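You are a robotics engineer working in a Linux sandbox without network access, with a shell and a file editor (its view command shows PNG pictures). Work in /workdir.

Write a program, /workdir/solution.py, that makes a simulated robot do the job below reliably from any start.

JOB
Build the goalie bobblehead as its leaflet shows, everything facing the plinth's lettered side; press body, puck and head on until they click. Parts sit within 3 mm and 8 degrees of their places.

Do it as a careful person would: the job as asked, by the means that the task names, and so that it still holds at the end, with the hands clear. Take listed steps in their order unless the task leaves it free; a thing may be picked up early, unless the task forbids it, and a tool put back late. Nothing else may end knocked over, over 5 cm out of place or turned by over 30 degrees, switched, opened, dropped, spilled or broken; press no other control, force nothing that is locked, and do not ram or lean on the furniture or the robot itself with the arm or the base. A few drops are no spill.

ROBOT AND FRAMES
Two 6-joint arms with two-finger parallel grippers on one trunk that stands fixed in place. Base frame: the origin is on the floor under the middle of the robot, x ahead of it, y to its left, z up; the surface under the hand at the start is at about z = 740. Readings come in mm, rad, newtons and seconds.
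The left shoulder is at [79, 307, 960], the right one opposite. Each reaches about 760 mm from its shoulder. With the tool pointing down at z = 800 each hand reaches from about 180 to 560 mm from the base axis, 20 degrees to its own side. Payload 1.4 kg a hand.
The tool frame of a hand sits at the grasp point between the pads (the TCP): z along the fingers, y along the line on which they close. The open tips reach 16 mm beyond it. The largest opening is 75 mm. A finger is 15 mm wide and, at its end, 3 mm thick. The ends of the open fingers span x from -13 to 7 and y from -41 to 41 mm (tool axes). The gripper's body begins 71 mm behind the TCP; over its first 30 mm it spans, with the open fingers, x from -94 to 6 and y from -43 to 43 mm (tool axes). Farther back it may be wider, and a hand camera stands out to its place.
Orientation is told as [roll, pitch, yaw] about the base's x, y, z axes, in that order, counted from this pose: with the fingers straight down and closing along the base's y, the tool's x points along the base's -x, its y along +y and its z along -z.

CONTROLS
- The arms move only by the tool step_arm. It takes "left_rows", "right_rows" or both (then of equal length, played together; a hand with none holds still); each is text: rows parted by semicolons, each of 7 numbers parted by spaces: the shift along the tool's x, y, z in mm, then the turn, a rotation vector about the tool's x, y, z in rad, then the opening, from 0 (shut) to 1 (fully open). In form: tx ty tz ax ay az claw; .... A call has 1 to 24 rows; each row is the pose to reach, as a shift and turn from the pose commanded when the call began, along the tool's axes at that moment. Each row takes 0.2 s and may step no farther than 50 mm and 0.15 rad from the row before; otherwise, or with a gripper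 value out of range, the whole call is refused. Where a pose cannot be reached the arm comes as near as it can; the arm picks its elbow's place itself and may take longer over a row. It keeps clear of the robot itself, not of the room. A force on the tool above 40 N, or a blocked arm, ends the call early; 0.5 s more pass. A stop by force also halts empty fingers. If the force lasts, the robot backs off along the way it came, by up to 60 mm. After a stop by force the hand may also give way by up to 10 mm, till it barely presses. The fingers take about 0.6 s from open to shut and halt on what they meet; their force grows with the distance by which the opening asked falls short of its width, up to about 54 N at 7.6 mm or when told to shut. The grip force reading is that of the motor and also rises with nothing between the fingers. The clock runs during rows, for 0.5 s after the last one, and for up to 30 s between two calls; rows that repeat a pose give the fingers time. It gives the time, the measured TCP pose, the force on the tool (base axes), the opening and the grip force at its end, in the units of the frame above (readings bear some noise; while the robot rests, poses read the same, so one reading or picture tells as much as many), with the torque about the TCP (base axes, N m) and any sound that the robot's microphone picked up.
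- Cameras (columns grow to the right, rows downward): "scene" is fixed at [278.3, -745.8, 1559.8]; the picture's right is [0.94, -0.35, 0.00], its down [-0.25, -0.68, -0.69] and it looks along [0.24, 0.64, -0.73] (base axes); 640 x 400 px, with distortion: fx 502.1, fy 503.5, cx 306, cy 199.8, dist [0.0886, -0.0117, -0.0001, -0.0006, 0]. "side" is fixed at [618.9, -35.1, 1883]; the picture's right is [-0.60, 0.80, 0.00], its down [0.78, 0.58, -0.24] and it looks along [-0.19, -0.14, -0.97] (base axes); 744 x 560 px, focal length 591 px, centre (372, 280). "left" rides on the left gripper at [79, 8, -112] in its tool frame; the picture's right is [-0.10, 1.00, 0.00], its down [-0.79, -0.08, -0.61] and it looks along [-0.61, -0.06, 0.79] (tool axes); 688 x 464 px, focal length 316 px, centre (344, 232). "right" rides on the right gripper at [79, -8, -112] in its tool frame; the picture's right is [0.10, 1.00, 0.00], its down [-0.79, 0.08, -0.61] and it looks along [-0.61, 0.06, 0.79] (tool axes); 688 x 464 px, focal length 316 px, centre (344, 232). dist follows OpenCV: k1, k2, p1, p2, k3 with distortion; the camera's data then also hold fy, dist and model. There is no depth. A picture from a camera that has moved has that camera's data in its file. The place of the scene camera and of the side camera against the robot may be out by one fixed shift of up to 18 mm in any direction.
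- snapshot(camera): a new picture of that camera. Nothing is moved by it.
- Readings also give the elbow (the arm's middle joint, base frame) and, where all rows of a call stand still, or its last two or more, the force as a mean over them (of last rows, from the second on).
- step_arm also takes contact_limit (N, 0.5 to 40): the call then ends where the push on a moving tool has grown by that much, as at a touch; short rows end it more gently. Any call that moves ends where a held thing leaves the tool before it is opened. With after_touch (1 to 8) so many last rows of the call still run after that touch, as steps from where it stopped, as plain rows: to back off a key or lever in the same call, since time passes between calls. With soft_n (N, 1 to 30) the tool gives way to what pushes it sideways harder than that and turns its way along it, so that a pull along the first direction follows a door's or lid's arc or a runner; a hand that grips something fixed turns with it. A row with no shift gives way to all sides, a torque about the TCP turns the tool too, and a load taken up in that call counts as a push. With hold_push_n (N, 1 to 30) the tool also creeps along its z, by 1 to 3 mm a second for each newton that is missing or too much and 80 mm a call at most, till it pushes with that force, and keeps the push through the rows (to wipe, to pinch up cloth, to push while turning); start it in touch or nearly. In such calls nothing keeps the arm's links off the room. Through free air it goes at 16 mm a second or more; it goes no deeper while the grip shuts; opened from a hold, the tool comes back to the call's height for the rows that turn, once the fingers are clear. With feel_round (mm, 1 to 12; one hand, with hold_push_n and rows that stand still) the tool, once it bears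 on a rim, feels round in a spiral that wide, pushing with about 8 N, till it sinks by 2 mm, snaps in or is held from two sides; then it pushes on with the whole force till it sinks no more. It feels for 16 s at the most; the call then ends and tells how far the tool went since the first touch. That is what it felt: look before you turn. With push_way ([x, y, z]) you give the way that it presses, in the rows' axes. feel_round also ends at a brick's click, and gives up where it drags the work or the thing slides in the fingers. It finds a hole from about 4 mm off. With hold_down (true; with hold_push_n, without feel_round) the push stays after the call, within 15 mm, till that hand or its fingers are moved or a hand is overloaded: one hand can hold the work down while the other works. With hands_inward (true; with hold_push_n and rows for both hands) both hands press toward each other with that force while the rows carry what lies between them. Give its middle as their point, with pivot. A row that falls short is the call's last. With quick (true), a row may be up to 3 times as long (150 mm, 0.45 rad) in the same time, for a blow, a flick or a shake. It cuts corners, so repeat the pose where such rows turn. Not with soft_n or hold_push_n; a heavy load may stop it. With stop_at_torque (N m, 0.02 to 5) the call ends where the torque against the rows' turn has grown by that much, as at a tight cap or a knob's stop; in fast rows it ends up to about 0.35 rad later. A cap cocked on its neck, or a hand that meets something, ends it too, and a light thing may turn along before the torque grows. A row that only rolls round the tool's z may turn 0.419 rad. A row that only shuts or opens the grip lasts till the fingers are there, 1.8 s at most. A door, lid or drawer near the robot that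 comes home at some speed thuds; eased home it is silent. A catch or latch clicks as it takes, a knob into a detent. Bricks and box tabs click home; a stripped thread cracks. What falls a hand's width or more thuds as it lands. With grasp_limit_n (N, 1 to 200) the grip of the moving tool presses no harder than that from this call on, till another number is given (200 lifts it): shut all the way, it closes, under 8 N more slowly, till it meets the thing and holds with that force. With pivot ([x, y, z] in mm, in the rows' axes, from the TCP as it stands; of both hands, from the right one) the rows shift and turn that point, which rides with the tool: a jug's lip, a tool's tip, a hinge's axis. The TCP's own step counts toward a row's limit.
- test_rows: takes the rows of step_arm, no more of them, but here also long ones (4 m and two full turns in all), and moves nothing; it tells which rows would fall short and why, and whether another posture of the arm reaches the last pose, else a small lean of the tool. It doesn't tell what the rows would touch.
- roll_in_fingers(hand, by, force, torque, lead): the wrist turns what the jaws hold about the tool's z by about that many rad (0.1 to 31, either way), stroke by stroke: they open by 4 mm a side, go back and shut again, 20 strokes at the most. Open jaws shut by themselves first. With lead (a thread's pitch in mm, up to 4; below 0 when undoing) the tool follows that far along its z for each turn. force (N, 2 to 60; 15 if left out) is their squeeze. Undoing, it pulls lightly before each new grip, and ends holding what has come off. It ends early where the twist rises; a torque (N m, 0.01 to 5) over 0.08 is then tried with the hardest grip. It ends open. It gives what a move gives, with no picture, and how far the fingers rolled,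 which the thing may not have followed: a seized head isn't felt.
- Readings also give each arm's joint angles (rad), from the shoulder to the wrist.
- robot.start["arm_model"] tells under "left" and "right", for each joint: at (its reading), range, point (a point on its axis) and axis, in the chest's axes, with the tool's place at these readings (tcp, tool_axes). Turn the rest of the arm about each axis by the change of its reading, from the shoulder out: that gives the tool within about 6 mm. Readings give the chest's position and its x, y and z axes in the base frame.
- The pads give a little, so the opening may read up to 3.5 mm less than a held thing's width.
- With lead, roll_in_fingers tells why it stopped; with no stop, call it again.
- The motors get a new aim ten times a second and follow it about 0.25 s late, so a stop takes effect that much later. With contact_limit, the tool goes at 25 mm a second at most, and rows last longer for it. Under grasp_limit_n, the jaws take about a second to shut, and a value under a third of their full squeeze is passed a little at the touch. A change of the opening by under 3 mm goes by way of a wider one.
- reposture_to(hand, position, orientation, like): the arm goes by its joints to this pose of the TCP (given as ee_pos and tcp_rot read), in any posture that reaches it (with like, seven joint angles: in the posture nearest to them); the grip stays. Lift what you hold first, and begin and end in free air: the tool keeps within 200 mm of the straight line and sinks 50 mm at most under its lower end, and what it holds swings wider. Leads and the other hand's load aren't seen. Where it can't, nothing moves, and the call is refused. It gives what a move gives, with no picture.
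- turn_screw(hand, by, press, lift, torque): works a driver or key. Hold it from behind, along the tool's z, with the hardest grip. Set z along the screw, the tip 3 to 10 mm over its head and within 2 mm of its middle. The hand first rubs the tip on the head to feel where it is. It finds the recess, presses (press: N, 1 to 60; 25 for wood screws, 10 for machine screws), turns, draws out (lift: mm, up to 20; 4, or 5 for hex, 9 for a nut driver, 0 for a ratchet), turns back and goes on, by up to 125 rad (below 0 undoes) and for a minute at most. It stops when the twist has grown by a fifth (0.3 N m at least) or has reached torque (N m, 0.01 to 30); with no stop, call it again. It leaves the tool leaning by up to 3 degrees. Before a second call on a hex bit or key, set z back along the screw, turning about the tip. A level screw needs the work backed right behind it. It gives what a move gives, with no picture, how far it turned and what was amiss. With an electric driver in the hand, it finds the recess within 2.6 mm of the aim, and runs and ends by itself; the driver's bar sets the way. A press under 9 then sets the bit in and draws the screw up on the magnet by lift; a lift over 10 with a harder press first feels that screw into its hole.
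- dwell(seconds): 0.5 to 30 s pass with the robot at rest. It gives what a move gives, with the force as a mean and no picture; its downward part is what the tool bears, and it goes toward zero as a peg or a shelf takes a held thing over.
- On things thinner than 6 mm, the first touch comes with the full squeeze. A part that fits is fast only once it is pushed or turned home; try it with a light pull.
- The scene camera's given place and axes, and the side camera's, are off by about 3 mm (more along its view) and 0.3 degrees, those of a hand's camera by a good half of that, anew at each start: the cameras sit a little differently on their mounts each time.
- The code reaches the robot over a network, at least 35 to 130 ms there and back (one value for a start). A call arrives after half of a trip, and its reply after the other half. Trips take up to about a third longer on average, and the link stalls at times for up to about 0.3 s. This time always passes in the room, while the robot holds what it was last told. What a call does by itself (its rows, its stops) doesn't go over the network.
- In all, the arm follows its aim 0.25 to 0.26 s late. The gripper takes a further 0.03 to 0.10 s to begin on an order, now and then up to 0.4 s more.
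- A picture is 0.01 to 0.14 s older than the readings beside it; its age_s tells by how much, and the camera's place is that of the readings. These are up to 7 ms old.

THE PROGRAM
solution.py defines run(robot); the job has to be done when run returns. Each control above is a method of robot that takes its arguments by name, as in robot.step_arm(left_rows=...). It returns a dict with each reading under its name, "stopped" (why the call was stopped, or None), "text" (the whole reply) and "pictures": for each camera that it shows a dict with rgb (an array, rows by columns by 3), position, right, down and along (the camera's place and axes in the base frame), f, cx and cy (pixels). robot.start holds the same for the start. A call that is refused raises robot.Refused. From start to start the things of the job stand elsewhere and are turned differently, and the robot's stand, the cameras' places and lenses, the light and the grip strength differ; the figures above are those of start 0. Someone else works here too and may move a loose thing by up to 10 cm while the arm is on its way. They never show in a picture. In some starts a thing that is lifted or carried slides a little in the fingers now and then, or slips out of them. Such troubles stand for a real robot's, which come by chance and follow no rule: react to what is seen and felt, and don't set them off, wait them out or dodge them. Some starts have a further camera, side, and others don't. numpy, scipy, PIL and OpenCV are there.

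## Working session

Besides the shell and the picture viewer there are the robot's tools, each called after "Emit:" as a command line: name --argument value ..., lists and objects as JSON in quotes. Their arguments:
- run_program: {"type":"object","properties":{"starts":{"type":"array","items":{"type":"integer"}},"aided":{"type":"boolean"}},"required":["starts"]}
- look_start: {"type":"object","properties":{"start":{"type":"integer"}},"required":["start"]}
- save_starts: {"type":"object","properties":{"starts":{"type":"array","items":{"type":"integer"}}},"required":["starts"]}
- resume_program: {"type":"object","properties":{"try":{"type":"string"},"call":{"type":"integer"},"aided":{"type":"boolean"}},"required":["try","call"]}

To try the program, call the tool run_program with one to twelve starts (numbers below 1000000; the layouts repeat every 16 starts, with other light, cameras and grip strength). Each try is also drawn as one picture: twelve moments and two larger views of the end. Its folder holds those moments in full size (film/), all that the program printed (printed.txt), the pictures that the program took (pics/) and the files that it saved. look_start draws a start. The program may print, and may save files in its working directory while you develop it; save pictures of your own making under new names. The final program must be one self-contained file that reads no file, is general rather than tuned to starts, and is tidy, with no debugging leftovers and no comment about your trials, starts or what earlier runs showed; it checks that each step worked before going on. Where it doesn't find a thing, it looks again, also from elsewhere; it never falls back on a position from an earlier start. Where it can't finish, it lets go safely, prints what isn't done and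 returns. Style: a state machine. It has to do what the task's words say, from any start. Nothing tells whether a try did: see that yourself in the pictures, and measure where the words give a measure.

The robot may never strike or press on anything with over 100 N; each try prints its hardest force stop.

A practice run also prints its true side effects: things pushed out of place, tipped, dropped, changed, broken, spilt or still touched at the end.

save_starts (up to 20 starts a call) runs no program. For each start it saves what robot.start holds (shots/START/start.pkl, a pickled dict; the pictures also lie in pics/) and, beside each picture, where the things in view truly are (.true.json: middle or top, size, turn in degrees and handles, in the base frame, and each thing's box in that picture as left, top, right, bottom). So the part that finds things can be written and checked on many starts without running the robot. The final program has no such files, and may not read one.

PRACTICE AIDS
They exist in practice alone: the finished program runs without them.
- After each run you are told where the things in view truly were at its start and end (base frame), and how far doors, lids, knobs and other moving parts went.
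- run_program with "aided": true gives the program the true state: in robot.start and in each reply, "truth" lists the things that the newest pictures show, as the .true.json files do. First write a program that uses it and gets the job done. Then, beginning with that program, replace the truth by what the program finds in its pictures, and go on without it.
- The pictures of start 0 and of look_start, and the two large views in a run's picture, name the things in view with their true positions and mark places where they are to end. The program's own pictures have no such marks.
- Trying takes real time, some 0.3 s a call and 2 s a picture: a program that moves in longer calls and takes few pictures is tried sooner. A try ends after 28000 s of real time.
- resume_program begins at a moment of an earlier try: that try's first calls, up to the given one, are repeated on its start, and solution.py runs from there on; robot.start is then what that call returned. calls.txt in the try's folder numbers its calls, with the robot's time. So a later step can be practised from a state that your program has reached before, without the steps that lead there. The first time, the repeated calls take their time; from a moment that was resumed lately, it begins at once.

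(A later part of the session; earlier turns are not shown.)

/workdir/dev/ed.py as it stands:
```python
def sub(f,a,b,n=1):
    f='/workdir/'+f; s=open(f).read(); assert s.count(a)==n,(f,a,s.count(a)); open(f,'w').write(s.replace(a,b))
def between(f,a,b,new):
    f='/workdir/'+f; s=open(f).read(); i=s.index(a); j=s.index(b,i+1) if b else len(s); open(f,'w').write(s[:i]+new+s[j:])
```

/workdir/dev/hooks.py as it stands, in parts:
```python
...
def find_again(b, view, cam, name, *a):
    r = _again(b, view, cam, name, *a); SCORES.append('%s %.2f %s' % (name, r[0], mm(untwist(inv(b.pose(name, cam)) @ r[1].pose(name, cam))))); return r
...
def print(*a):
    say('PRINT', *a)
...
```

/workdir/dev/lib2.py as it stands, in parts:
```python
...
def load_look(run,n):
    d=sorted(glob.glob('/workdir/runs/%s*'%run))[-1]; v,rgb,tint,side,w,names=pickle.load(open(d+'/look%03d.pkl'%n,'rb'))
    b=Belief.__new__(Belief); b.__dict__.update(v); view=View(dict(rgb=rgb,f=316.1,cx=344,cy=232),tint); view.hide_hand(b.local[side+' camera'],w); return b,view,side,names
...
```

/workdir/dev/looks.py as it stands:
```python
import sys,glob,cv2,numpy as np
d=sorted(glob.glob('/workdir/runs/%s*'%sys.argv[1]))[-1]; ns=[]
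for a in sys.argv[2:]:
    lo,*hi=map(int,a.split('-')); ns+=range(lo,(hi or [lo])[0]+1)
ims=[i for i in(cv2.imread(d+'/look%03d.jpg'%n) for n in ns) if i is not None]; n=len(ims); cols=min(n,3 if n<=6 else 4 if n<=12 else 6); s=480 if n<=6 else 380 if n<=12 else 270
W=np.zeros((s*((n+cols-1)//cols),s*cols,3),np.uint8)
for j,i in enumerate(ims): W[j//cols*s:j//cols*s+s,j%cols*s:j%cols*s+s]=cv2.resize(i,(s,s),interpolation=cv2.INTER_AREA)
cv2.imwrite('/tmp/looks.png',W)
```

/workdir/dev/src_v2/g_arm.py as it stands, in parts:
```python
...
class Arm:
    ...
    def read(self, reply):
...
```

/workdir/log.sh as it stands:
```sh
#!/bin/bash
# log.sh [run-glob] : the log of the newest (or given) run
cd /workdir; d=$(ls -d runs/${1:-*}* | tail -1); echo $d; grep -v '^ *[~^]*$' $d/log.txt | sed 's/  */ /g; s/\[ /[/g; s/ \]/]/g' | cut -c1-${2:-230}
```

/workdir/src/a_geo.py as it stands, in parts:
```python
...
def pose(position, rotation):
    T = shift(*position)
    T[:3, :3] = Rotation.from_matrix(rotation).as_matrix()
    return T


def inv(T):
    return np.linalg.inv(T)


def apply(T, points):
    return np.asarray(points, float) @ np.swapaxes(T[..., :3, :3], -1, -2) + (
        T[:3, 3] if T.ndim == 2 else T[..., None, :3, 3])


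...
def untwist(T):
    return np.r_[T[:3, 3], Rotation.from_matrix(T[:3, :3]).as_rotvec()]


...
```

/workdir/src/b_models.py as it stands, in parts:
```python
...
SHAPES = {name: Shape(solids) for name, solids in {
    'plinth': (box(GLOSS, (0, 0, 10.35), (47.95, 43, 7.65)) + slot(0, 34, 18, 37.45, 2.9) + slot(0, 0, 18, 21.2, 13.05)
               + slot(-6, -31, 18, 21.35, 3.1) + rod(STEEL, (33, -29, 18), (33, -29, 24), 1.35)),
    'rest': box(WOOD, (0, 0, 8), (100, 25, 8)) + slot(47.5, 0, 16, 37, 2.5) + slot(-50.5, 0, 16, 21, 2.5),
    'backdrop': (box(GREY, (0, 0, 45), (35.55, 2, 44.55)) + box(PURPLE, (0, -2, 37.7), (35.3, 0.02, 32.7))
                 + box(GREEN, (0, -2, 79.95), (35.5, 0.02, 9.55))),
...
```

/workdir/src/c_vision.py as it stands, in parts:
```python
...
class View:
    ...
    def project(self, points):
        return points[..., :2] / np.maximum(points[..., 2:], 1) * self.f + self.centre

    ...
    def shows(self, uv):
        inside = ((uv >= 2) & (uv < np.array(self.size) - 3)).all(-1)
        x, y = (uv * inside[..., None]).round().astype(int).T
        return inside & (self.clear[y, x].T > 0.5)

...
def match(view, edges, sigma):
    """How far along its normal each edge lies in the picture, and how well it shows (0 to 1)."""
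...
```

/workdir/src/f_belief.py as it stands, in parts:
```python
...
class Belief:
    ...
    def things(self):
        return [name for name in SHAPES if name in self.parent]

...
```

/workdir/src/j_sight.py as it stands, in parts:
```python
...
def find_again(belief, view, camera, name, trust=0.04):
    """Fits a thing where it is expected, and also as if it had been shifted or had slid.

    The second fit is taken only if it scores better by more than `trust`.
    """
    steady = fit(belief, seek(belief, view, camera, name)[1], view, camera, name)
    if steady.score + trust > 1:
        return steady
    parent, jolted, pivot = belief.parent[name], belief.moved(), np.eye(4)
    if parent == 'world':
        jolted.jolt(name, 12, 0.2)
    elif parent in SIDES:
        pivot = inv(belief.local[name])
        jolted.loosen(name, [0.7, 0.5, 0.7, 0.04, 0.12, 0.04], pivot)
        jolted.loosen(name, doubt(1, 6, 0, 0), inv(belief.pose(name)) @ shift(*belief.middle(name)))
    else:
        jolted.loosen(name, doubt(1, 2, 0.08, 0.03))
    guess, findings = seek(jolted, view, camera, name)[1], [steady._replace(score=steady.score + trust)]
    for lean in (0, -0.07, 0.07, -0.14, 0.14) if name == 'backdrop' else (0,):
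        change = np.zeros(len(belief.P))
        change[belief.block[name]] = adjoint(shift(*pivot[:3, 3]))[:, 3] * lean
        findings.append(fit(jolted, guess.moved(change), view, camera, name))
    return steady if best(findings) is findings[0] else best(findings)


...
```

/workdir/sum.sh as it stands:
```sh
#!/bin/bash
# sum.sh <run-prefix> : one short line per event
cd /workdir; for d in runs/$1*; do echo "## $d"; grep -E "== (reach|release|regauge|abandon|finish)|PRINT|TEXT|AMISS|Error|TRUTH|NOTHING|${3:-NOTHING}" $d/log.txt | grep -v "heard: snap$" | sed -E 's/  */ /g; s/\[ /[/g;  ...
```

Emit:
run_program --starts '[48,49,50,51,52,53,54,55]'

```text
start 48: the program ran to its end; ended at 707 s after 351 calls; force stops 0; side effects: none; picture: runs/029_start48/film.png
truly, at the start (base frame, mm): backdrop board middle [575.0, -441.0, 791.0], turned -92.0 degrees; goalie stick middle [578.0, -338.0, 787.0], turned -92.0 degrees; goalie body middle [479.0, 89.0, 786.0], turned 161.0 degrees; tiny puck middle [669.0, 80.0, 745.0], turned 38.0 degrees; polar bear head middle [464.0, -165.0, 772.0], turned 158.0 degrees; thumb nut middle [580.0, 350.0, 747.0], turned -90.0 degrees; blue battery middle [580.0, 288.0, 765.0], turned -90.0 degrees; slotted rest middle [576.0, -393.0, 748.0], turned -92.0 degrees; neck spring middle [477.0, 84.0, 855.0], turned to -0.0 degrees (shut 0.0, open 10.0); goal light base middle [620.0, 537.0, 769.0], turned -90.0 degrees; yellow button cap middle [580.0, 220.0, 749.0], turned -90.0 degrees; thumb nut middle [645.0, 350.0, 747.0], turned -90.0 degrees; bobblehead plinth middle [605.0, -100.0, 752.0], turned -90.0 degrees; blue battery middle [645.0, 288.0, 765.0], turned -90.0 degrees; small sage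 tin middle [65.0, -562.0, 768.0], turned 180.0 degrees
truly, at the end (base frame, mm): backdrop board middle [639.0, -100.0, 791.0], turned -89.0 degrees; goalie stick middle [573.0, -89.0, 789.0], turned -90.0 degrees; goalie body middle [599.0, -100.0, 798.0], turned -89.0 degrees; tiny puck middle [576.0, -134.0, 763.0], turned 67.0 degrees; polar bear head middle [603.0, -101.0, 884.0], turned 0.0 degrees; small sage tin middle [65.0, -562.0, 768.0], turned 180.0 degrees; chilling stone box middle [15.0, -642.0, 758.0], turned 180.0 degrees; slotted rest middle [573.0, -393.0, 748.0], turned -92.0 degrees
truly, parts that move: neck spring turns from 0 (shut) to 10 (open) degrees: -0 at the start, -2.5 to 2.7 on the way, 1.5 at the end

start 49: the program ran to its end; ended at 901 s after 393 calls; force stops 0; side effects: none; picture: runs/029_start49/film.png
truly, at the start (base frame, mm): backdrop board middle [477.0, -394.0, 791.0], turned -84.0 degrees; goalie stick middle [466.0, -292.0, 787.0], turned -84.0 degrees; goalie body middle [326.0, -311.0, 786.0], turned 169.0 degrees; tiny puck middle [475.0, -49.0, 745.0], turned -39.0 degrees; polar bear head middle [419.0, -519.0, 772.0], turned 25.0 degrees; neck spring middle [325.0, -317.0, 855.0], turned to -0.0 degrees (shut 0.0, open 10.0); slotted rest middle [472.0, -347.0, 748.0], turned -84.0 degrees; bobblehead plinth middle [455.0, -150.0, 752.0], turned -90.0 degrees; yellow button cap middle [430.0, 170.0, 749.0], turned -90.0 degrees; battery cover middle [510.0, 150.0, 758.0], turned -90.0 degrees; blue battery middle [430.0, 238.0, 765.0], turned -90.0 degrees; goalie bobblehead leaflet middle [683.0, -322.0, 873.0], turned -98.0 degrees; blue battery middle [495.0, 238.0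, 765.0], turned -90.0 degrees; thumb nut middle [430.0, 300.0, 747.0], turned -90.0 degrees; thumb nut middle [495.0, 300.0, 747.0], turned -90.0 degrees
truly, at the end (base frame, mm): backdrop board middle [489.0, -150.0, 791.0], turned -90.0 degrees; goalie stick middle [424.0, -139.0, 789.0], turned -90.0 degrees; goalie body middle [449.0, -150.0, 798.0], turned -90.0 degrees; tiny puck middle [426.0, -183.0, 763.0], turned -9.0 degrees; polar bear head middle [454.0, -150.0, 884.0], turned 1.0 degrees; goal light base middle [470.0, 487.0, 769.0], turned -90.0 degrees; thumb nut middle [430.0, 300.0, 747.0], turned -90.0 degrees; slotted rest middle [472.0, -347.0, 748.0], turned -84.0 degrees; neck spring middle [455.0, -150.0, 866.0], turned to 1.2 degrees (shut 0.0, open 10.0); blue battery middle [430.0, 238.0, 765.0], turned -90.0 degrees; thumb nut middle [495.0, 300.0, 747.0], turned -90.0 degrees; blue battery middle [495.0, 238.0, 765.0], turned -90.0 degrees; small cherry jar middle [-85.0, -522.0, 773.0], turned 180.0 degrees; bulb rest middle [435.0, 685.0, 749.0], turned -90.0 degrees; yellow button cap middle [430.0, 170.0, 749.0], turned -90.0 degrees; bobblehead plinth middle [455.0, -150.0, 752.0], turned -90.0 degrees
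truly, parts that move: neck spring turns from 0 (shut) to 10 (open) degrees: -0 at the start, -5.9 to 2.9 on the way, 1.2 at the end

start 50: the program ran to its end; ended at 761 s after 383 calls; force stops 0; side effects: none; picture: runs/029_start50/film.png
truly, at the start (base frame, mm): backdrop board middle [605.0, 37.0, 791.0], turned -14.0 degrees; goalie stick middle [505.0, 62.0, 787.0], turned -14.0 degrees; goalie body middle [559.0, 223.0, 786.0], turned 125.0 degrees; tiny puck middle [411.0, 109.0, 745.0], turned -36.0 degrees; polar bear head middle [322.0, 147.0, 772.0], turned 175.0 degrees; bobblehead plinth middle [428.0, 216.0, 752.0], turned -45.0 degrees; neck spring middle [555.0, 220.0, 855.0], turned to -0.0 degrees (shut 0.0, open 10.0); battery cover middle [255.0, 467.0, 758.0], turned -45.0 degrees; yellow button cap middle [184.0, 424.0, 749.0], turned -45.0 degrees; goalie bobblehead leaflet middle [596.0, 447.0, 873.0], turned -59.0 degrees; blue battery middle [182.0, 518.0, 765.0], turned -45.0 degrees; blue battery middle [136.0, 472.0, 765.0], turned -45.0 degrees; slotted rest middle [559.0, 49.0, 748.0], turned -14.0 degrees; thumb nut middle [138.0, 562.0, 747.0], turned -45.0 degrees; small cherry jar middle [309.0, -429.0, 773.0], turned -135.0 degrees
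truly, at the end (base frame, mm): backdrop board middle [442.0, 228.0, 791.0], turned -44.0 degrees; goalie stick middle [388.0, 190.0, 789.0], turned -44.0 degrees; goalie body middle [414.0, 200.0, 798.0], turned -44.0 degrees; tiny puck middle [421.0, 160.0, 763.0], turned -5.0 degrees; polar bear head middle [417.0, 203.0, 883.0], turned 45.0 degrees; mini ginger ale can middle [238.0, -500.0, 784.0], turned -135.0 degrees; battery cover middle [255.0, 467.0, 758.0], turned -45.0 degrees; small cherry jar middle [309.0, -429.0, 773.0], turned -135.0 degrees; yellow button cap middle [184.0, 424.0, 749.0], turned -45.0 degrees; blue battery middle [182.0, 518.0, 765.0], turned -45.0 degrees; blue battery middle [136.0, 472.0, 765.0], turned -45.0 degrees; small juice box middle [302.0, -564.0, 782.0], turned -135.0 degrees; small sage tin middle [373.0, -493.0, 768.0], turned -135.0 degrees; neck spring middle [418.0, 204.0, 866.0], turned to 1.0 degrees (shut 0.0, open 10.0); thumb nut middle [138.0, 562.0, 747.0], turned -45.0 degrees; chilling stone box middle [394.0, -585.0, 758.0], turned -135.0 degrees
truly, parts that move: neck spring turns from 0 (shut) to 10 (open) degrees: -0 at the start, -4 to 1 on the way, 1 at the end

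start 51: the program ran to its end; ended at 509 s after 243 calls; force stops 0; side effects: none; picture: runs/029_start51/film.png
truly, at the start (base frame, mm): backdrop board middle [272.0, -579.0, 791.0], turned -154.0 degrees; goalie stick middle [365.0, -533.0, 787.0], turned -154.0 degrees; goalie body middle [603.0, -147.0, 786.0], turned -169.0 degrees; tiny puck middle [395.0, -366.0, 745.0], turned 27.0 degrees; polar bear head middle [480.0, -133.0, 772.0], turned 117.0 degrees; slotted rest middle [315.0, -557.0, 748.0], turned -154.0 degrees; bobblehead plinth middle [499.0, -286.0, 752.0], turned -135.0 degrees; goalie bobblehead leaflet middle [626.0, -387.0, 873.0], turned -136.0 degrees; neck spring middle [604.0, -152.0, 855.0], turned to -0.0 degrees (shut 0.0, open 10.0)
truly, at the end (base frame, mm): backdrop board middle [522.0, -310.0, 791.0], turned -135.0 degrees; goalie stick middle [485.0, -256.0, 789.0], turned -135.0 degrees; goalie body middle [494.0, -283.0, 798.0], turned -135.0 degrees; tiny puck middle [454.0, -289.0, 763.0], turned 28.0 degrees; polar bear head middle [497.0, -285.0, 883.0], turned -45.0 degrees; slotted rest middle [315.0, -557.0, 748.0], turned -154.0 degrees; neck spring middle [498.0, -287.0, 866.0], turned to 1.2 degrees (shut 0.0, open 10.0); bobblehead plinth middle [498.0, -286.0, 752.0], turned -135.0 degrees; goalie bobblehead leaflet middle [626.0, -387.0, 873.0], turned -136.0 degrees
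truly, parts that move: neck spring turns from 0 (shut) to 10 (open) degrees: -0 at the start, -1.3 to 1.2 on the way, 1.2 at the end

start 52: the program ran to its end; ended at 544 s after 260 calls; force stops 0; side effects: none; picture: runs/029_start52/film.png
truly, at the start (base frame, mm): backdrop board middle [489.0, -525.0, 791.0], turned -58.0 degrees; goalie stick middle [434.0, -438.0, 787.0], turned -58.0 degrees; goalie body middle [484.0, -336.0, 786.0], turned 41.0 degrees; tiny puck middle [529.0, -82.0, 745.0], turned -40.0 degrees; polar bear head middle [325.0, -126.0, 772.0], turned -31.0 degrees; small cherry jar middle [-35.0, -572.0, 773.0], turned 180.0 degrees; yellow button cap middle [480.0, 120.0, 749.0], turned -90.0 degrees; blue battery middle [480.0, 188.0, 765.0], turned -90.0 degrees; bobblehead plinth middle [505.0, -200.0, 752.0], turned -90.0 degrees; battery cover middle [560.0, 100.0, 758.0], turned -90.0 degrees; neck spring middle [481.0, -332.0, 855.0], turned to -0.0 degrees (shut 0.0, open 10.0); slotted rest middle [464.0, -485.0, 748.0], turned -58.0 degrees; blue battery middle [545.0, 188.0, 765.0], turned -90.0 degrees; thumb nut middle [480.0, 250.0, 747.0], turned -90.0 degrees; thumb nut middle [545.0, 250.0, 747.0], turned -90.0 degrees
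truly, at the end (base frame, mm): backdrop board middle [538.0, -201.0, 791.0], turned -90.0 degrees; goalie stick middle [473.0, -190.0, 789.0], turned -91.0 degrees; goalie body middle [498.0, -201.0, 798.0], turned -90.0 degrees; tiny puck middle [475.0, -234.0, 763.0], turned -25.0 degrees; polar bear head middle [503.0, -201.0, 883.0], turned 0.0 degrees; slotted rest middle [463.0, -485.0, 748.0], turned -58.0 degrees; neck spring middle [504.0, -201.0, 866.0], turned to 1.0 degrees (shut 0.0, open 10.0); goal light base middle [520.0, 437.0, 769.0], turned -90.0 degrees; small cherry jar middle [-35.0, -572.0, 773.0], turned 180.0 degrees; thumb nut middle [480.0, 250.0, 747.0], turned -90.0 degrees; bulb rest middle [485.0, 635.0, 749.0], turned -90.0 degrees; blue battery middle [480.0, 188.0, 765.0], turned -90.0 degrees; bobblehead plinth middle [504.0, -201.0, 752.0], turned -90.0 degrees
truly, parts that move: neck spring turns from 0 (shut) to 10 (open) degrees: -0 at the start, -3.7 to 1.9 on the way, 1 at the end

start 53: the program ran to its end; ended at 481 s after 235 calls; force stops 0; side effects: none; picture: runs/029_start53/film.png
truly, at the start (base frame, mm): backdrop board middle [409.0, -460.0, 791.0], turned -73.0 degrees; goalie stick middle [379.0, -361.0, 787.0], turned -73.0 degrees; goalie body middle [497.0, 14.0, 786.0], turned -103.0 degrees; tiny puck middle [384.0, -273.0, 745.0], turned 56.0 degrees; polar bear head middle [537.0, -275.0, 772.0], turned -30.0 degrees; slotted rest middle [395.0, -414.0, 748.0], turned -73.0 degrees; neck spring middle [502.0, 13.0, 855.0], turned to -0.0 degrees (shut 0.0, open 10.0); bobblehead plinth middle [505.0, -150.0, 752.0], turned -90.0 degrees; yellow button cap middle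 [480.0, 170.0, 749.0], turned -90.0 degrees; battery cover middle [560.0, 150.0, 758.0], turned -90.0 degrees; blue battery middle [480.0, 238.0, 765.0], turned -90.0 degrees; small sage tin middle [-35.0, -612.0, 768.0], turned 180.0 degrees
truly, at the end (base frame, mm): backdrop board middle [539.0, -150.0, 791.0], turned -90.0 degrees; goalie stick middle [474.0, -139.0, 789.0], turned -90.0 degrees; goalie body middle [499.0, -151.0, 798.0], turned -90.0 degrees; tiny puck middle [476.0, -183.0, 763.0], turned 130.0 degrees; polar bear head middle [503.0, -150.0, 883.0], turned 0.0 degrees; slotted rest middle [396.0, -415.0, 748.0], turned -74.0 degrees; small cherry jar middle [-35.0, -522.0, 773.0], turned 180.0 degrees; goal light base middle [520.0, 487.0, 769.0], turned -90.0 degrees; thumb nut middle [480.0, 300.0, 747.0], turned -90.0 degrees; neck spring middle [505.0, -150.0, 866.0], turned to 1.2 degrees (shut 0.0, open 10.0); blue battery middle [480.0, 238.0, 765.0], turned -90.0 degrees; small sage tin middle [-35.0, -612.0, 768.0], turned 180.0 degrees; thumb nut middle [545.0, 300.0, 747.0], turned -90.0 degrees
truly, parts that move: neck spring turns from 0 (shut) to 10 (open) degrees: -0 at the start, -8.2 to 1.2 on the way, 1.2 at the end

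start 54: the program ran to its end; ended at 498 s after 238 calls; force stops 0; side effects: none; picture: runs/029_start54/film.png
truly, at the start (base frame, mm): backdrop board middle [545.0, -475.0, 791.0], turned -108.0 degrees; goalie stick middle [576.0, -376.0, 787.0], turned -108.0 degrees; goalie body middle [407.0, -173.0, 786.0], turned 158.0 degrees; tiny puck middle [447.0, 47.0, 745.0], turned 65.0 degrees; polar bear head middle [454.0, -326.0, 772.0], turned 19.0 degrees; neck spring middle [405.0, -178.0, 855.0], turned to -0.0 degrees (shut 0.0, open 10.0); yellow button cap middle [530.0, 120.0, 749.0], turned -90.0 degrees; slotted rest middle [559.0, -429.0, 748.0], turned -108.0 degrees; bobblehead plinth middle [555.0, -200.0, 752.0], turned -90.0 degrees; blue battery middle [530.0, 188.0, 765.0], turned -90.0 degrees; battery cover middle [610.0, 100.0, 758.0], turned -90.0 degrees; thumb nut middle [530.0, 250.0, 747.0], turned -90.0 degrees; blue battery middle [595.0, 188.0, 765.0], turned -90.0 degrees
truly, at the end (base frame, mm): backdrop board middle [589.0, -201.0, 791.0], turned -90.0 degrees; goalie stick middle [524.0, -189.0, 789.0], turned -90.0 degrees; goalie body middle [549.0, -200.0, 798.0], turned -90.0 degrees; tiny puck middle [526.0, -233.0, 763.0], turned 51.0 degrees; polar bear head middle [553.0, -200.0, 883.0], turned 0.0 degrees; neck spring middle [555.0, -200.0, 866.0], turned to 1.1 degrees (shut 0.0, open 10.0); goal light base middle [570.0, 437.0, 769.0], turned -90.0 degrees; slotted rest middle [557.0, -428.0, 748.0], turned -108.0 degrees; thumb nut middle [530.0, 250.0, 747.0], turned -90.0 degrees
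truly, parts that move: neck spring turns from 0 (shut) to 10 (open) degrees: -0 at the start, -9.5 to 1.1 on the way, 1.1 at the end

start 55: the program ran to its end; ended at 570 s after 267 calls; force stops 0; side effects: none; picture: runs/029_start55/film.png
truly, at the start (base frame, mm): backdrop board middle [307.0, -394.0, 791.0], turned -123.0 degrees; goalie stick middle [364.0, -307.0, 787.0], turned -123.0 degrees; goalie body middle [460.0, -253.0, 786.0], turned 105.0 degrees; tiny puck middle [414.0, 28.0, 745.0], turned -165.0 degrees; polar bear head middle [236.0, -170.0, 772.0], turned 12.0 degrees; bobblehead plinth middle [405.0, -100.0, 752.0], turned -90.0 degrees; neck spring middle [454.0, -254.0, 855.0], turned to -0.0 degrees (shut 0.0, open 10.0); slotted rest middle [333.0, -354.0, 748.0], turned -123.0 degrees; yellow button cap middle [380.0, 220.0, 749.0], turned -90.0 degrees; battery cover middle [460.0, 200.0, 758.0], turned -90.0 degrees; goalie bobblehead leaflet middle [636.0, -56.0, 873.0], turned -90.0 degrees; blue battery middle [380.0, 288.0, 765.0], turned -90.0 degrees; blue battery middle [445.0, 288.0, 765.0], turned -90.0 degrees
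truly, at the end (base frame, mm): backdrop board middle [439.0, -100.0, 791.0], turned -90.0 degrees; goalie stick middle [374.0, -89.0, 789.0], turned -90.0 degrees; goalie body middle [399.0, -100.0, 798.0], turned -89.0 degrees; tiny puck middle [376.0, -133.0, 763.0], turned -165.0 degrees; polar bear head middle [404.0, -100.0, 883.0], turned 0.0 degrees; slotted rest middle [333.0, -353.0, 748.0], turned -123.0 degrees; blue battery middle [380.0, 288.0, 765.0], turned -90.0 degrees; goal light base middle [420.0, 537.0, 769.0], turned -90.0 degrees; blue battery middle [445.0, 288.0, 765.0], turned -90.0 degrees; yellow button cap middle [380.0, 220.0, 749.0], turned -90.0 degrees; neck spring middle [405.0, -100.0, 866.0], turned to 1.2 degrees (shut 0.0, open 10.0); battery cover middle [460.0, 200.0, 758.0], turned -90.0 degrees; bulb rest middle [385.0, 735.0, 749.0], turned -90.0 degrees
truly, parts that move: neck spring turns from 0 (shut) to 10 (open) degrees: -0 at the start, -2.9 to 1.2 on the way, 1.2 at the end
```

```bash
cd /workdir; ./sum.sh 029 110 | sed -E 's/\|\[[0-9]+\] (right|left) (backdrop|body|stick|puck|head) z[0-9]+ p[0-9.]+ c[0-9]+//g; s/== finish t=[0-9/]* w=[0-9.]*//'
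```

```text
## runs/029_start48
[21] right backdrop z51 p0.70 c13|[58] left body to world (520,0 up1.0) z70 p0.55 c25|[167] body misses [[0.3, -0.8, 0.1]]|[204] left puck to world (560,0 up1.0) z19 p0.85 c43|[278] right head to world (480,-120 up1.0) z46 p0.40 c25|[348] AMISS puck 0.43 [2.1 0.8 6.8 -1.4 2.5 0.]|[350] == finish t=700/250  backdrop 0.7mm 0.7d body 0.5mm 0.4d stick 1.7mm 0.7d puck 0.3mm 1.0d head 0.4mm 1.1d|
## runs/029_start49
[22] right backdrop z52 p0.40 c12|[77] TEXT stopped in row 6 (right hand): the held thing left the tool|[79] grasp: the right arm was stopped: stopped in row 6 (right hand): the held thing left the tool|[79] == abandon t=193/151 w=7.1|[107] grasp: the body is not in the fingers as it should be|[112] right body to world (320,-440 up1.0) z72 p-0.65 c29|[149] TEXT stopped in row 15 (right hand): the held thing left the tool|[151] carry: the right arm was stopped: stopped in row 15 (right hand): the held thing left the tool|[169] right body to world (285,-262 up0.0) z63 p1.85 c83|[238] body misses [[-0.9, 2.0, 0.3]]|[291] insert: the stick does not go into its seat|[292] == regauge t=673/561 w=4.9|[390] AMISS puck 0.47 [0.1 0.9 4.2 -1.2 1.7 0.]|[392] == finish t=893/672  backdrop 0.4mm 0.9d body 0.7mm 0.6d stick 0.6mm 0.6d puck 0.4mm 1.2d head 0.1mm 0.5d|
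## runs/029_start50
[23] right head to world (440,-80 up1.0) z46 p0.40 c24|[107] insert: the backdrop does not go into its seat|[107] == regauge t=244/162 w=71.2|[127] align: the plinth is not seen where it should be|[128] == regauge t=283/177 w=71.2|[202] backdrop misses [[-0.1, -1.2, -17.7], [2.7, -0.1, -1.5], [3.4, 0.7, -1.1]]|[209] left body to world (320,120 up1.0) z69 p0.70 c26|[382] == finish t=751/313  backdrop 1.2mm 0.7d body 0.4mm 0.6d stick 0.7mm 1.1d puck 0.2mm 0.6d head 0.9mm 0.4d|
## runs/029_start51
[21] right backdrop z52 p0.40 c12|[71] right body to world (400,-240 up1.0) z81 p0.55 c28|[240] AMISS puck 0.00 [-0.1 0.1 1.8 -0.9 0.4 0.]|[242] == finish t=502/238  backdrop 0.3mm 0.7d body 0.7mm 0.4d stick 0.6mm 0.4d puck 0.4mm 0.4d head 0.6mm 0.9d|
## runs/029_start52
[22] right backdrop z52 p0.40 c12|[77] right body to world (480,-320 up1.0) z69 p0.70 c25|[209] reach: the head is not seen where it should be|[257] AMISS puck 0.19 [-1. 0.6 5.6 -0.3 -0.9 -0.]|[259] == finish t=538/246  backdrop 0.3mm 1.2d body 0.7mm 0.4d stick 0.5mm 0.8d puck 0.1mm 0.9d head 0.2mm 1.0d|
## runs/029_start53
[22] right backdrop z52 p0.40 c12|[150] stick misses [[0.2, -0.4, -0.5]]|[234] == finish t=470/230  backdrop 1.1mm 0.3d body 0.3mm 0.8d stick 2.6mm 0.9d puck 0.1mm 0.7d head 0.7mm 1.1d|
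## runs/029_start54
[22] right backdrop z52 p0.55 c12|[60] right body to world (440,-520 up1.0) z69 p0.70 c25|[235] AMISS puck 0.42 [1.4 0.7 6.2 -2.7 3.8 0.]|[237] == finish t=491/235  backdrop 0.8mm 0.5d body 0.6mm 0.5d stick 1.7mm 0.9d puck 0.4mm 0.3d head 0.8mm 0.4d|
## runs/029_start55
[22] right backdrop z68 p0.10 c14|[74] backdrop misses [[-0.4, 1.1, 0.7]]|[79] right body to world (320,120 up1.0) z68 p1.00 c27|[263] AMISS puck 0.37 [-1. 0.2 4.1 -0. -0.2 -0.]|[265] == finish t=561/253  backdrop 0.6mm 0.9d body 0.5mm 0.2d stick 0.7mm 2.0d puck 0.2mm 1.1d head 0.3mm 0.6d|
```

```bash
cd /workdir; ./log.sh 029_start50 200 | awk -F'[][]' '$2>=48 && $2<=204' | cut -c1-150 | head -90
```

```text
[50] look 14 r rest 0.76 [0.2 0.8 0.7 0. -0.1 -0.1] backdrop 0.87 [-0.1 -0.1 0.2 -0. -0. 0.]
[50] == reach t=141/134 right backdrop to plinth z65 p1.00 c16
[52] look 15 r rest 0.79 [-0.4 -1.2 1.2 -0. -0.2 -0.1] backdrop 0.90 [0. -0. 0. 0. -0. -0.]
[54] look 16 r rest 0.77 [0.3 -0.3 0.6 -0.1 -0.1 -0.1] backdrop 0.90 [0. -0. 0. 0. -0. -0.]
[64] look 17 r rest 0.59 [0.7 0.2 0.4 -0. 0.2 0.2] backdrop 0.87 [1.1 -0.2 0.6 -6.8 -0.1 -0.1]
[72] steer 8 [-3.3 -1.3 5.6 -0.6 6.8 0.3] -> [-0.8 0.5 0. 0.4 3.2 -0.4] 1.4
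[73] look 18 r rest 0.73 [0.8 0.6 1.2 -0.1 -0.1 -0.1] backdrop 0.90 [0. -0.1 0. -0.2 -0. -0.]
[74] shut 71.2
[76] look 19 r backdrop 0.90 [-0.9 -1.3 -1.5 -1.2 0. -0.2]
[78] look 20 r plinth 0.89 [-0.9 -0.2 -0.9 -0. 0. 0.3] backdrop 0.87 [-0. -0. -0. 0. 0. 0.1]
[80] look 21 r backdrop 0.85 [-0. -0. -0. -0. 0. 0.] plinth 0.66 [-0.2 -0.6 -0.2 -0.1 0. 0.1]
[87] steer 7 [1.6 6. -2.1 1.1 0.1 -0.7] -> [0.1 -0.9 -0.7 0.5 0.4 0.] 1.3
[88] look 22 r backdrop 0.87 [-0. -0. -0. 0. 0. 0.] plinth 0.67 [0.2 -0.2 -0.1 -0. -0. 0.]
[92] steer 4 [0.3 -1. -0.8 0.5 0.4 0.] -> [-0. -0.2 0.4 0.6 0.6 -0.2] 0.6
[93] look 23 r backdrop 0.85 [-0. -0. -0. 0. 0. 0.] plinth 0.70 [-1.4 14.8 0. 0.1 0. 0.1]
[96] steer 3 [-1.4 14.6 0.7 0.7 0.6 -0.2] -> [-0.5 1. 2.2 -0.6 0.4 0.5] 1.1
[97] look 24 r backdrop 0.86 [-0. -0. -0. 0. 0. 0.] plinth 0.62 [0.2 -0. -0. 0. -0.1 -0.]
[100] lower [-0.1 -1.2 -3.5 0.2 -0.2 -0.5] w=71.2
[101] press 2 h -3.5 -> -17.5 [-0.4 -4.9] F [-4.1 -5.3 1.5]
[102] press 2 h -17.5 -> -17.4 [0.2 -4.8] F [-4.3 -4. 2.3]
[103] look 25 r backdrop 0.86 [-0. 0. -0. 0. 0. 0.] plinth 0.69 [1.1 -16.1 0.3 0.1 -0. 0.1]
[104] press 4 h -17.7 -> -19.1 [1.6 1.] F [4.7 6.2 0.2]
[105] press 4 h -19.1 -> -18.4 [1.6 -0.2] F [0.4 0.9 -0.4]
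[106] look 26 r backdrop 0.84 [-0. 0. -0. 0. 0. 0.] plinth 0.74 [0.9 -10. -0.4 -0.3 0.1 0.]
[107] PRINT insert: the backdrop does not go into its seat
[107] == recover t=244/162 w=71.2
[107] == regauge t=244/162 w=71.2
[109] look 27 r plinth 0.87 [0.2 0.1 0.3 0. 0. -0.1]
[110] look 28 r backdrop 0.87 [-0. 0.1 -0. 0.1 0.1 -0.1]
[110] plan 6 backdrop 23 1s
[112] look 29 r plinth 0.71 [-0.3 10.2 -0.5 -0. 0. 0.2] backdrop 0.88 [-0. -0.1 0. -0.1 0. 0.]
[114] look 30 r backdrop 0.88 [-0. 0. -0. 0. 0. 0.] plinth 0.63 [0.3 0.5 0.1 0. -0. -0.]
[119] steer 5 [3.8 4.4 -10.5 -0.1 -0.1 -0.5] -> [0.1 0.1 -0.2 0.1 1. 0.] 0.5
[120] look 31 r backdrop 0.88 [-0. -0. 0. -0. 0. 0.] plinth 0.61 [-3.3 11.2 0.2 0.1 -0. 0.5]
[123] look 32 r backdrop 0.88 [-0. -0. -0. -0. 0. 0.] plinth 0.60 [0.7 19. 0.2 0.1 -0. 0.3]
[126] steer 3 [0.8 18.5 -1.8 -1.1 0.8 0.1] -> [0.2 0. -0.2 -1.1 1.8 0.5] 0.9
[127] look 33 r backdrop 0.86 [-0. -0. 0. -0. 0. 0.] plinth 0.48 [1.8 13.3 -0.4 -0. 0. 0.7]
[127] PRINT align: the plinth is not seen where it should be
[127] == recover t=279/177 w=71.2
[128] == regauge t=283/177 w=71.2
[130] NEAR 34 plinth 0.87/1 (409,208,753) y-45 d 8s
[131] look 35 r backdrop 0.85 [-0. 0.1 -0. 0.1 0.1 -0.1]
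[131] plan 7 backdrop 23 1s
[135] look 36 l plinth 0.86 [-1.9 0.6 -1.3 -0. 0.3 0.1] backdrop 0.84 [0.4 1.7 -0.5 -0. 0. -0.3]
[137] look 37 r backdrop 0.88 [-0. -0.1 0. -0. 0. 0.]
[138] look 38 l backdrop 0.83 [-0.1 0.8 -0. 0.1 0. 0.1] plinth 0.87 [-0.1 0.2 -0.2 -0. 0.1 0.]
[141] look 39 r backdrop 0.87 [-0. -0. 0. -0. 0. 0.]
[142] look 40 l backdrop 0.72 [-0.3 0.1 -0.2 0. 0. 0.1] plinth 0.82 [-0. -0.1 -0. 0. 0. -0.]
[145] lower [2.7 -0.1 -1.3 -1.1 -0.9 0.5] w=71.2
[146] press 2 h -1.3 -> -1.5 [2.1 1.6] F [-0.2 -0.7 7.]
[147] look 41 r backdrop 0.85 [-0. 0. 0. 0. 0. 0.]
[148] look 42 l backdrop 0.63 [0.1 0.3 0. 0.1 -0. 0.] plinth 0.84 [-0.2 0.4 -0.2 0. 0.1 -0.]
[149] press 4 h -1.5 -> -2.1 [0.3 2.2] F [0.4 0.5 6.]
[150] look 43 r backdrop 0.85 [-0. -0. 0. 0. 0. 0.]
[151] look 44 l backdrop 0.71 [0.1 0.7 0. 0.1 -0. -0.1] plinth 0.83 [-0.2 0.1 -0. 0. 0. -0.1]
[152] press 6 h -2.1 -> -3.0 [-0.3 2.3] F [-0.1 0. 6.4]
[153] look 45 r backdrop 0.86 [-0. -0. 0. -0. 0. 0.]
[154] look 46 l backdrop 0.72 [0.1 0.5 0. 0.1 -0. -0.] plinth 0.85 [-0.2 0. -0.1 0. 0. -0.1]
[155] press 8 h -3.0 -> -3.3 [-0.5 2.5] F [-0.9 0.1 7.7]
[156] look 47 r backdrop 0.86 [-0. 0. 0. 0. 0. 0.]
[157] look 48 l backdrop 0.69 [0.1 0.4 0. 0.1 -0. -0.] plinth 0.85 [0.1 -0. 0.1 -0. -0. -0.]
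[161] look 49 r backdrop 0.88 [-0. -0. 0. -0. 0. 0.]
[162] look 50 l backdrop 0.78 [-0.2 -1.3 0.3 -0.1 0. 0.] plinth 0.88 [-0. 0.3 0.1 0. 0. -0.]
[165] look 51 r backdrop 0.85 [-0. -0. 0. -0. 0. 0.]
[166] look 52 l backdrop 0.74 [-0.1 0.1 -0. -0. 0. 0.] plinth 0.80 [0.1 0. 0.1 0. -0. -0.]
[167] lower [3.4 0.7 3.3 -0.6 -1.5 0.3] w=71.2
[168] press 2 h 3.3 -> -0.3 [1.7 0.5] F [1.4 1.4 2.2]
[169] press 2 h -0.3 -> -1.2 [1.5 0.3] F [-2.3 -3.3 4.2]
[170] look 53 r backdrop 0.85 [-0. -0. 0. -0. 0. 0.]
[171] look 54 l backdrop 0.72 [0.1 0.6 0. 0.1 -0. -0.] plinth 0.84 [-0.1 -0.1 0. -0. 0. -0.]
[172] press 4 h -1.1 -> -2.1 [1.3 0.6] F [-1.7 -0.5 6.2]
[173] look 55 r backdrop 0.85 [-0. -0. 0. -0. 0. 0.]
[174] look 56 l backdrop 0.73 [0. 0.3 0. 0.1 -0. -0.] plinth 0.85 [-0.1 -0.1 0. -0. 0. -0.]
[175] press 6 h -2.1 -> -3.4 [0.4 0.6] F [-1.2 -2.5 8.2]
[176] press 6 h -3.4 -> -3.6 [0.4 0.7] F [-2. -2.5 8.8]
[177] look 57 r backdrop 0.86 [-0. -0. 0. 0. 0. 0.]
[178] look 58 l backdrop 0.62 [0.2 0.8 -0. 0.1 -0. -0.] plinth 0.85 [0.2 -1.1 0.1 -0. 0. -0.2]
[179] press 8 h -3.6 -> -3.4 [-0.3 3.5] F [-1. -0.4 10.9]
[180] look 59 r backdrop 0.87 [-0. -0. 0. -0. 0. 0.]
[181] look 60 l backdrop 0.60 [0. -0.1 0. 0. -0. -0.1] plinth 0.84 [-0.1 0.3 -0. -0. 0. 0.1]
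[185] look 61 r backdrop 0.88 [-0. -0. 0. -0. 0. 0.]
[186] look 62 l backdrop 0.78 [-0.2 -1.6 0.3 -0.2 0. -0.] plinth 0.84 [-0.2 0.6 -0.1 0. 0. 0.1]
[189] look 63 r backdrop 0.84 [-0. -0. -0. -0. 0. 0.]
[190] look 64 l backdrop 0.70 [-0.2 0.4 -0.2 0. 0. 0.1] plinth 0.83 [-0.1 0.3 -0. 0. 0. 0.]
[192] lower [3.4 -0.7 0.5 -0.7 -1.4 0.2] w=71.2
[193] press 2 h 0.5 -> -0.9 [1.3 1.8] F [-0.8 0.3 5.1]
[194] press 2 h -0.9 -> -1.3 [1.3 1.6] F [-2.8 -3.1 4.7]
[195] look 65 r backdrop 0.85 [-0. -0. 0. -0. 0. 0.]
[196] look 66 l backdrop 0.60 [-0. -0.2 -0. -0. 0. 0.] plinth 0.87 [-0.1 0.3 -0.1 0. 0. 0.]
[197] press 4 h -1.3 -> -12.9 [-0.1 -3.7] F [-2.3 -4.1 3.8]
```

```bash
cd /workdir; python3 dev/looks.py 029_start50 20 22-23 25 32-33
```

```text
(no output)
```

View /tmp/looks.png

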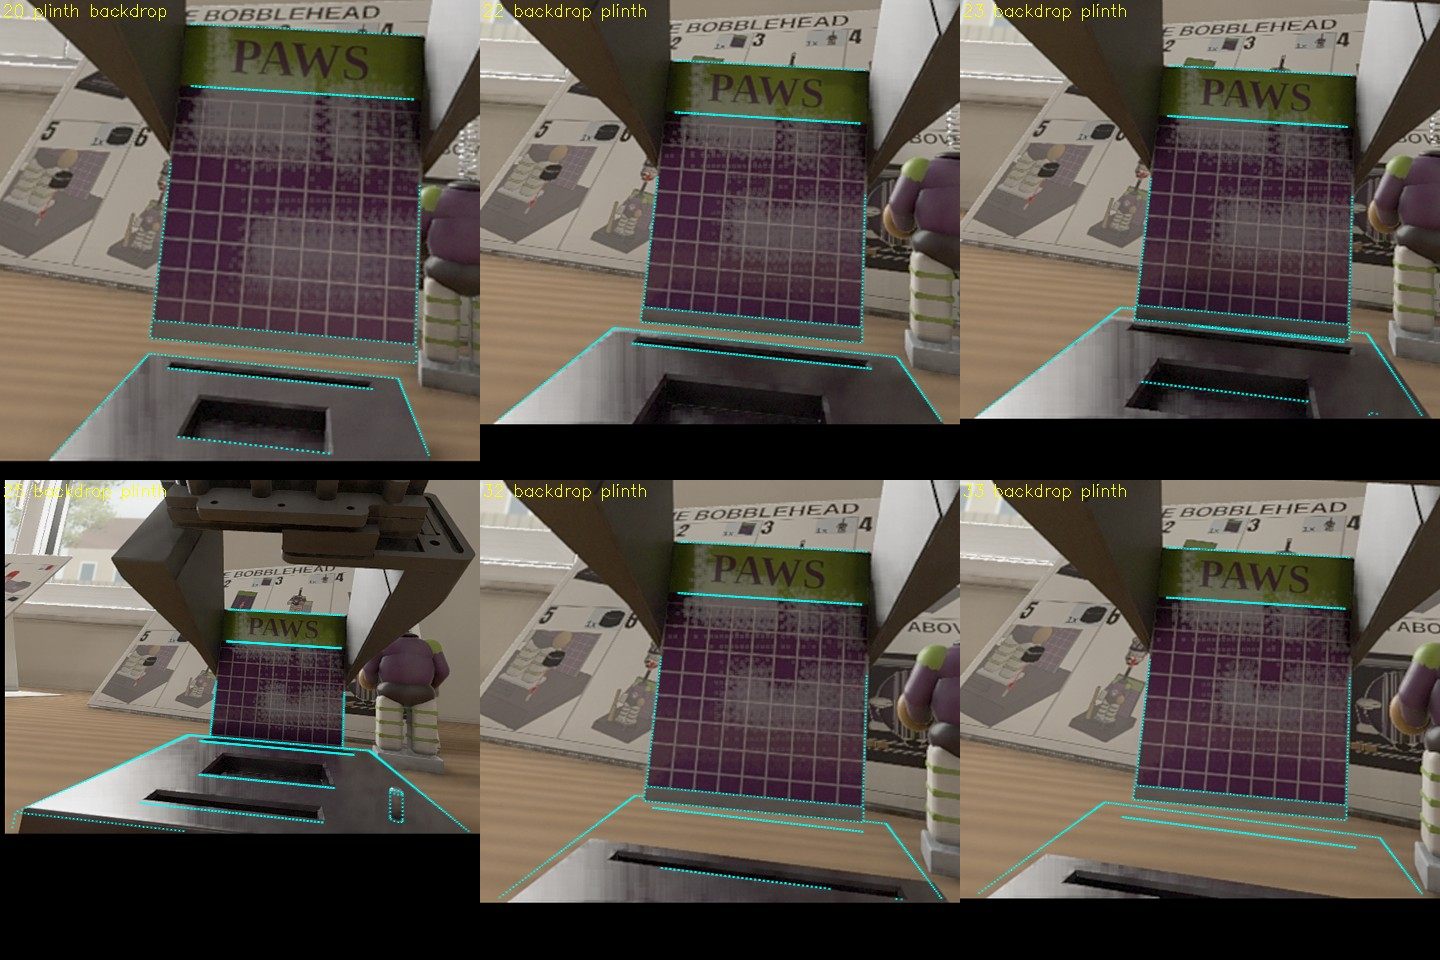

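```bash
cd /workdir; cat > dev/jumps.py <<'E'
exec(open('/workdir/dev/lib2.py').read())
import re
for d in sorted(sum([glob.glob('/workdir/runs/%s*'%a) for a in sys.argv[1:]],[])):
    if not os.path.exists(d+'/log.txt'): continue
    for l in open(d+'/log.txt'):
        m=re.match(r'\[\d+\] look (\d+) .*?(plinth|rest) (\S+) \[([^\]]*)\]',l)
        if not m: continue
        v=np.array(m.group(4).split(),float); n=int(m.group(1)); name=m.group(2)
        if np.hypot(*v[:2])<4.5 or not os.path.exists(d+'/look%03d.pkl'%n): continue
        b,view,side,names=load_look(os.path.basename(d),n); cam=side+' camera'
        if name not in b.things(): continue
        st=find_again(b,view,cam,name,9); jo=find_again(b,view,cam,name,-0.3); now=find_again(b,view,cam,name)
        pts=apply(b.pose(name,cam),SHAPES[name].skin[:27]); out=1-view.shows(view.project(pts)).mean()
        mv=lambda f:untwist(inv(b.pose(name,cam))@f.belief.pose(name,cam))[:2].round(0)
        print(os.path.basename(d),n,name,'out %.2f steady %.2f %s jolted %.2f %s now %s'%(out,st.score,mv(st),jo.score,mv(jo),mv(now)),flush=True)
E
python3 dev/jumps.py 029 028 025 024 023 2>&1 | cut -c1-130
```

```text
025_start41 12 rest out 0.11 steady 0.39 [-2. -0.] jolted 0.56 [-13.   2.] now [-13.   2.]
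029_start50 23 plinth out 0.56 steady 0.61 [-0.  0.] jolted 0.70 [-1. 15.] now [-1. 15.]
029_start50 25 plinth out 0.19 steady 0.62 [1. 0.] jolted 0.69 [  1. -17.] now [  1. -17.]
029_start50 26 plinth out 0.15 steady 0.60 [ 1. -1.] jolted 0.74 [  1. -10.] now [  1. -10.]
029_start50 29 plinth out 0.59 steady 0.67 [0. 2.] jolted 0.70 [-0. 10.] now [0. 2.]
029_start50 31 plinth out 0.56 steady 0.57 [-0. -0.] jolted 0.60 [-0. 12.] now [-0. -0.]
029_start50 32 plinth out 0.59 steady 0.47 [-0. -0.] jolted 0.56 [ 3. 20.] now [ 3. 20.]
029_start50 33 plinth out 0.56 steady 0.35 [0. 0.] jolted 0.45 [-0. 13.] now [-0. 13.]
029_start50 98 plinth out 0.04 steady 0.64 [2. 1.] jolted 0.72 [2. 5.] now [2. 5.]
```

```bash
cd /workdir; cat > /tmp/e.py <<'E'
exec(open('/workdir/dev/ed.py').read())
sub('src/j_sight.py','''    The second fit is taken only if it scores better by more than `trust`.
''','''    The second fit is taken only if it scores better by more than `trust`, and by more still for a plinth
    that is mostly out of the picture: what is left of it fits about as well farther back.
''')
sub('src/j_sight.py','''    if steady.score + trust > 1:
''','''    if name == 'plinth':
        trust += max(0, 0.75 - view.shows(view.project(apply(belief.pose(name, camera), SHAPES[name].skin[:27]))).mean())
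    if steady.score + trust > 1:
''')
E
python3 /tmp/e.py; ./log.sh 029_start49 200 | awk -F'[][]' '$2>=62 && $2<=172' | grep -v " look " | cut -c1-150;  ./log.sh 029_start49 200 | awk -F'[][]' '$2>=258 && $2<=315' | cut -c1-130
```

```text
[63] measure backdrop 0.87 [-0.2 -0.1 0.3 0.2 -0.2 -0.2]
[63] == choose t=158/145 
[66] NEAR 18 body 0.64/1 (311,-320,808) y167 d 1s
[66] == reach t=167/148 right body to plinth z86 p0.25 c17
[76] shut 54.9
[77] TEXT stopped in row 6 (right hand): the held thing left the tool; the commanded pose is now the measured one
[79] PRINT grasp: the right arm was stopped: stopped in row 6 (right hand): the held thing left the tool; the commanded pose is now the measured one
[79] == recover t=193/151 w=7.1
[79] == abandon t=193/151 w=7.1
[79] == set_down t=193/151 right body to world (322,-324 up1.0) z86 p0.25 c17
[91] steer 10 [-0.3 -1.3 -15.9 0. 0. 0.2] -> [-0.8 -0.9 -11.7 -0.2 0.4 0.1] 2.3
[92] lower [-1.8 0.9 22.3 0.4 -1. -0.1] w=7.4
[93] == release t=210/151 body misses []
[95] == choose t=214/151 w=75.0
[97] == reach t=218/152 right body to plinth z86 p0.40 c17
[107] shut 0.0
[107] PRINT grasp: the body is not in the fingers as it should be
[107] == recover t=234/155 w=0.0
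[109] == choose t=238/155 w=75.3
[112] NEAR 26 body 0.48/1 (267,-149,760) y29 d[0.01 -0.98 -0.18] rival 0.40 (412,-239,799) y-31 d[-0.57 -0.65 -0.5] 44s
[112] plan 7 body 29 5s
[112] plan 8 body 29 1s
[112] == reach t=248/205 right body to world (320,-440 up1.0) z72 p-0.65 c29
[122] shut 58.0
[124] == set_down t=296/208 right body to world (320,-440 up1.0) z72 p-0.65 c29
[130] lower [-5.7 -6. 0.6 -1.6 1.3 0.2] w=58.0
[131] == release t=312/210 body misses []
[133] == choose t=315/210 w=75.0
[136] == reach t=324/211 right body to plinth z70 p0.55 c12
[146] shut 58.5
[149] TEXT stopped in row 15 (right hand): the held thing left the tool; the commanded pose is now the measured one
[151] PRINT carry: the right arm was stopped: stopped in row 15 (right hand): the held thing left the tool; the commanded pose is now the measured one
[151] == recover t=350/216 w=0.0
[153] == choose t=354/216 w=75.1
[153] == survey t=354/216 
[167] FAR 37 body 0.63/4 (419,-240,767) y-50 d[-0.41 0.91 -0.03] rival 0.46 (392,-146,798) y52 d[0.91 0.35 -0.24] 197s
[167] == choose t=377/417 
[169] NEAR 38 body 0.68/2 (417,-242,766) y-50 d[-0.44 0.9 -0.01] rival 0.36 (398,-190,808) y70 d 44s
[169] plan 11 body 83 1s
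[169] plan 12 body 83 2s
[169] == reach t=410/464 right body to world (285,-262 up0.0) z63 p1.85 c83
[259] look 63 r plinth 0.66 [-1.8 0.6 0.7 0.2 0.1 0.2] stick 0.77 [-1.2 -3.2 3.1 -2.8 0.7 0.8]
[261] look 64 r stick 0.69 [0.1 0.3 -0.2 0.3 -0.1 -0.2] plinth 0.67 [0.4 0.1 -0.1 0.1 0.1 -0.]
[266] steer 5 [-0.2 4.7 -6.5 -0.2 0.2 -0.4] -> [-0.3 0.7 0.5 -0.1 1. 0.5] 0.9
[267] look 65 r stick 0.72 [-0. 0.1 -0. 0.1 0. 0.] plinth 0.68 [0.2 -0.1 0. 0. -0. -0.]
[268] lower [-1.5 0.9 2.4 0.1 -1. -0.5] w=4.9
[269] press 2 h 2.4 -> 2.1 [-1.2 1.5] F [3.8 2.9 2.2]
[270] look 66 r stick 0.72 [0. -0. 0. 0.1 -0. -0.] plinth 0.69 [-0.4 0.1 -0. 0. 0.1 0.]
[271] press 4 h 2.2 -> 0.3 [-1. 0.9] F [-2.7 0.2 8.4]
[272] press 4 h 0.3 -> 0.4 [-1.1 1.2] F [-3.3 0.6 8.1]
[273] look 67 r stick 0.72 [-0. -0.1 0. 0. 0. 0.] plinth 0.66 [-0.3 -0.9 -1.3 -0.1 0.1 -0.]
[277] look 68 r stick 0.74 [0. -0. 0. 0. -0. -0.] plinth 0.64 [0. 3.1 1.4 0.1 0. 0.2]
[280] look 69 r stick 0.74 [-0. -0. 0. 0. 0. 0.] plinth 0.66 [0.4 -1.4 -0.3 -0. -0. -0.1]
[283] look 70 r stick 0.73 [-0. -0. 0. 0. 0. 0.] plinth 0.70 [-0.2 0.2 0.4 0. 0. 0.]
[285] lower [-1. 0.8 1.6 -0.4 -0.6 -1.3] w=4.9
[286] press 2 h 1.6 -> 2.0 [-1.5 0.9] F [2.8 3.1 3.2]
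[287] look 71 r stick 0.69 [0. 0. -0. -0. -0. 0.] plinth 0.70 [-0.4 -0.9 -0.6 -0.1 0.1 -0.]
[288] press 4 h 2.5 -> 1.2 [-1.3 1.5] F [0.6 2.2 6.8]
[289] press 4 h 1.2 -> 1.0 [-1.3 1.6] F [0.2 0.4 9.6]
[290] look 72 r stick 0.69 [0. 0. -0. 0. -0. 0.] plinth 0.65 [-0.2 -0.8 -0.9 -0. 0.1 -0.]
[291] PRINT insert: the stick does not go into its seat
[291] == recover t=671/561 w=4.9
[292] == regauge t=673/561 w=4.9
[294] look 73 r plinth 0.69 [-0.2 -0.6 0.7 0.1 0.2 0.]
[295] look 74 r stick 0.84 [0.7 2.9 -2.9 2.6 -0.1 -1.1]
[297] look 75 r plinth 0.70 [-0.4 -0.5 0.4 0.1 0.1 -0.2] stick 0.75 [-0.1 -0.2 0.4 -0.1 -0. 0.2]
[299] look 76 r stick 0.75 [-0. -0.2 0.2 -0.1 -0. 0.2] plinth 0.67 [0.1 0.4 0.3 0.1 0. 0.]
[301] look 77 r stick 0.75 [-0. -0.1 0.1 -0. -0. 0.] plinth 0.69 [-0.2 -0.3 -0.1 0. -0. 0.]
[302] lower [-0.5 -0.1 -1.8 -1.6 -1.4 -0.] w=4.9
[303] press 2 h -1.8 -> -8.5 [-0.3 -0.1] F [4.2 3.9 0.4]
[304] press 2 h -8.5 -> -9.6 [-0.3 -0.1] F [2.3 1.8 4.]
[305] press 2 h -9.6 -> -9.7 [-0.5 0.2] F [2.1 2. 4.5]
[306] look 78 r stick 0.77 [0. -0. 0. -0. -0. 0.] plinth 0.65 [-0.1 -0.8 -0.7 -0. -0. -0.]
[307] == release t=700/570 stick misses []
[310] look 79 r plinth 0.73 [-0.9 0.7 0.8 0.1 0.1 0.]
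[310] measure stick 0.76 [0. 0.1 0.9 0.6 0.1 -0.4]
[310] == choose t=704/572 
[312] NEAR 80 puck 0.80/2 (469,-58,745) y0 d rival 0.80 (465,-54,748) y-131 d[0.05 0.91 -0.41] 3s
[312] == reach t=711/577 right puck to plinth z20 p0.70 c24
```

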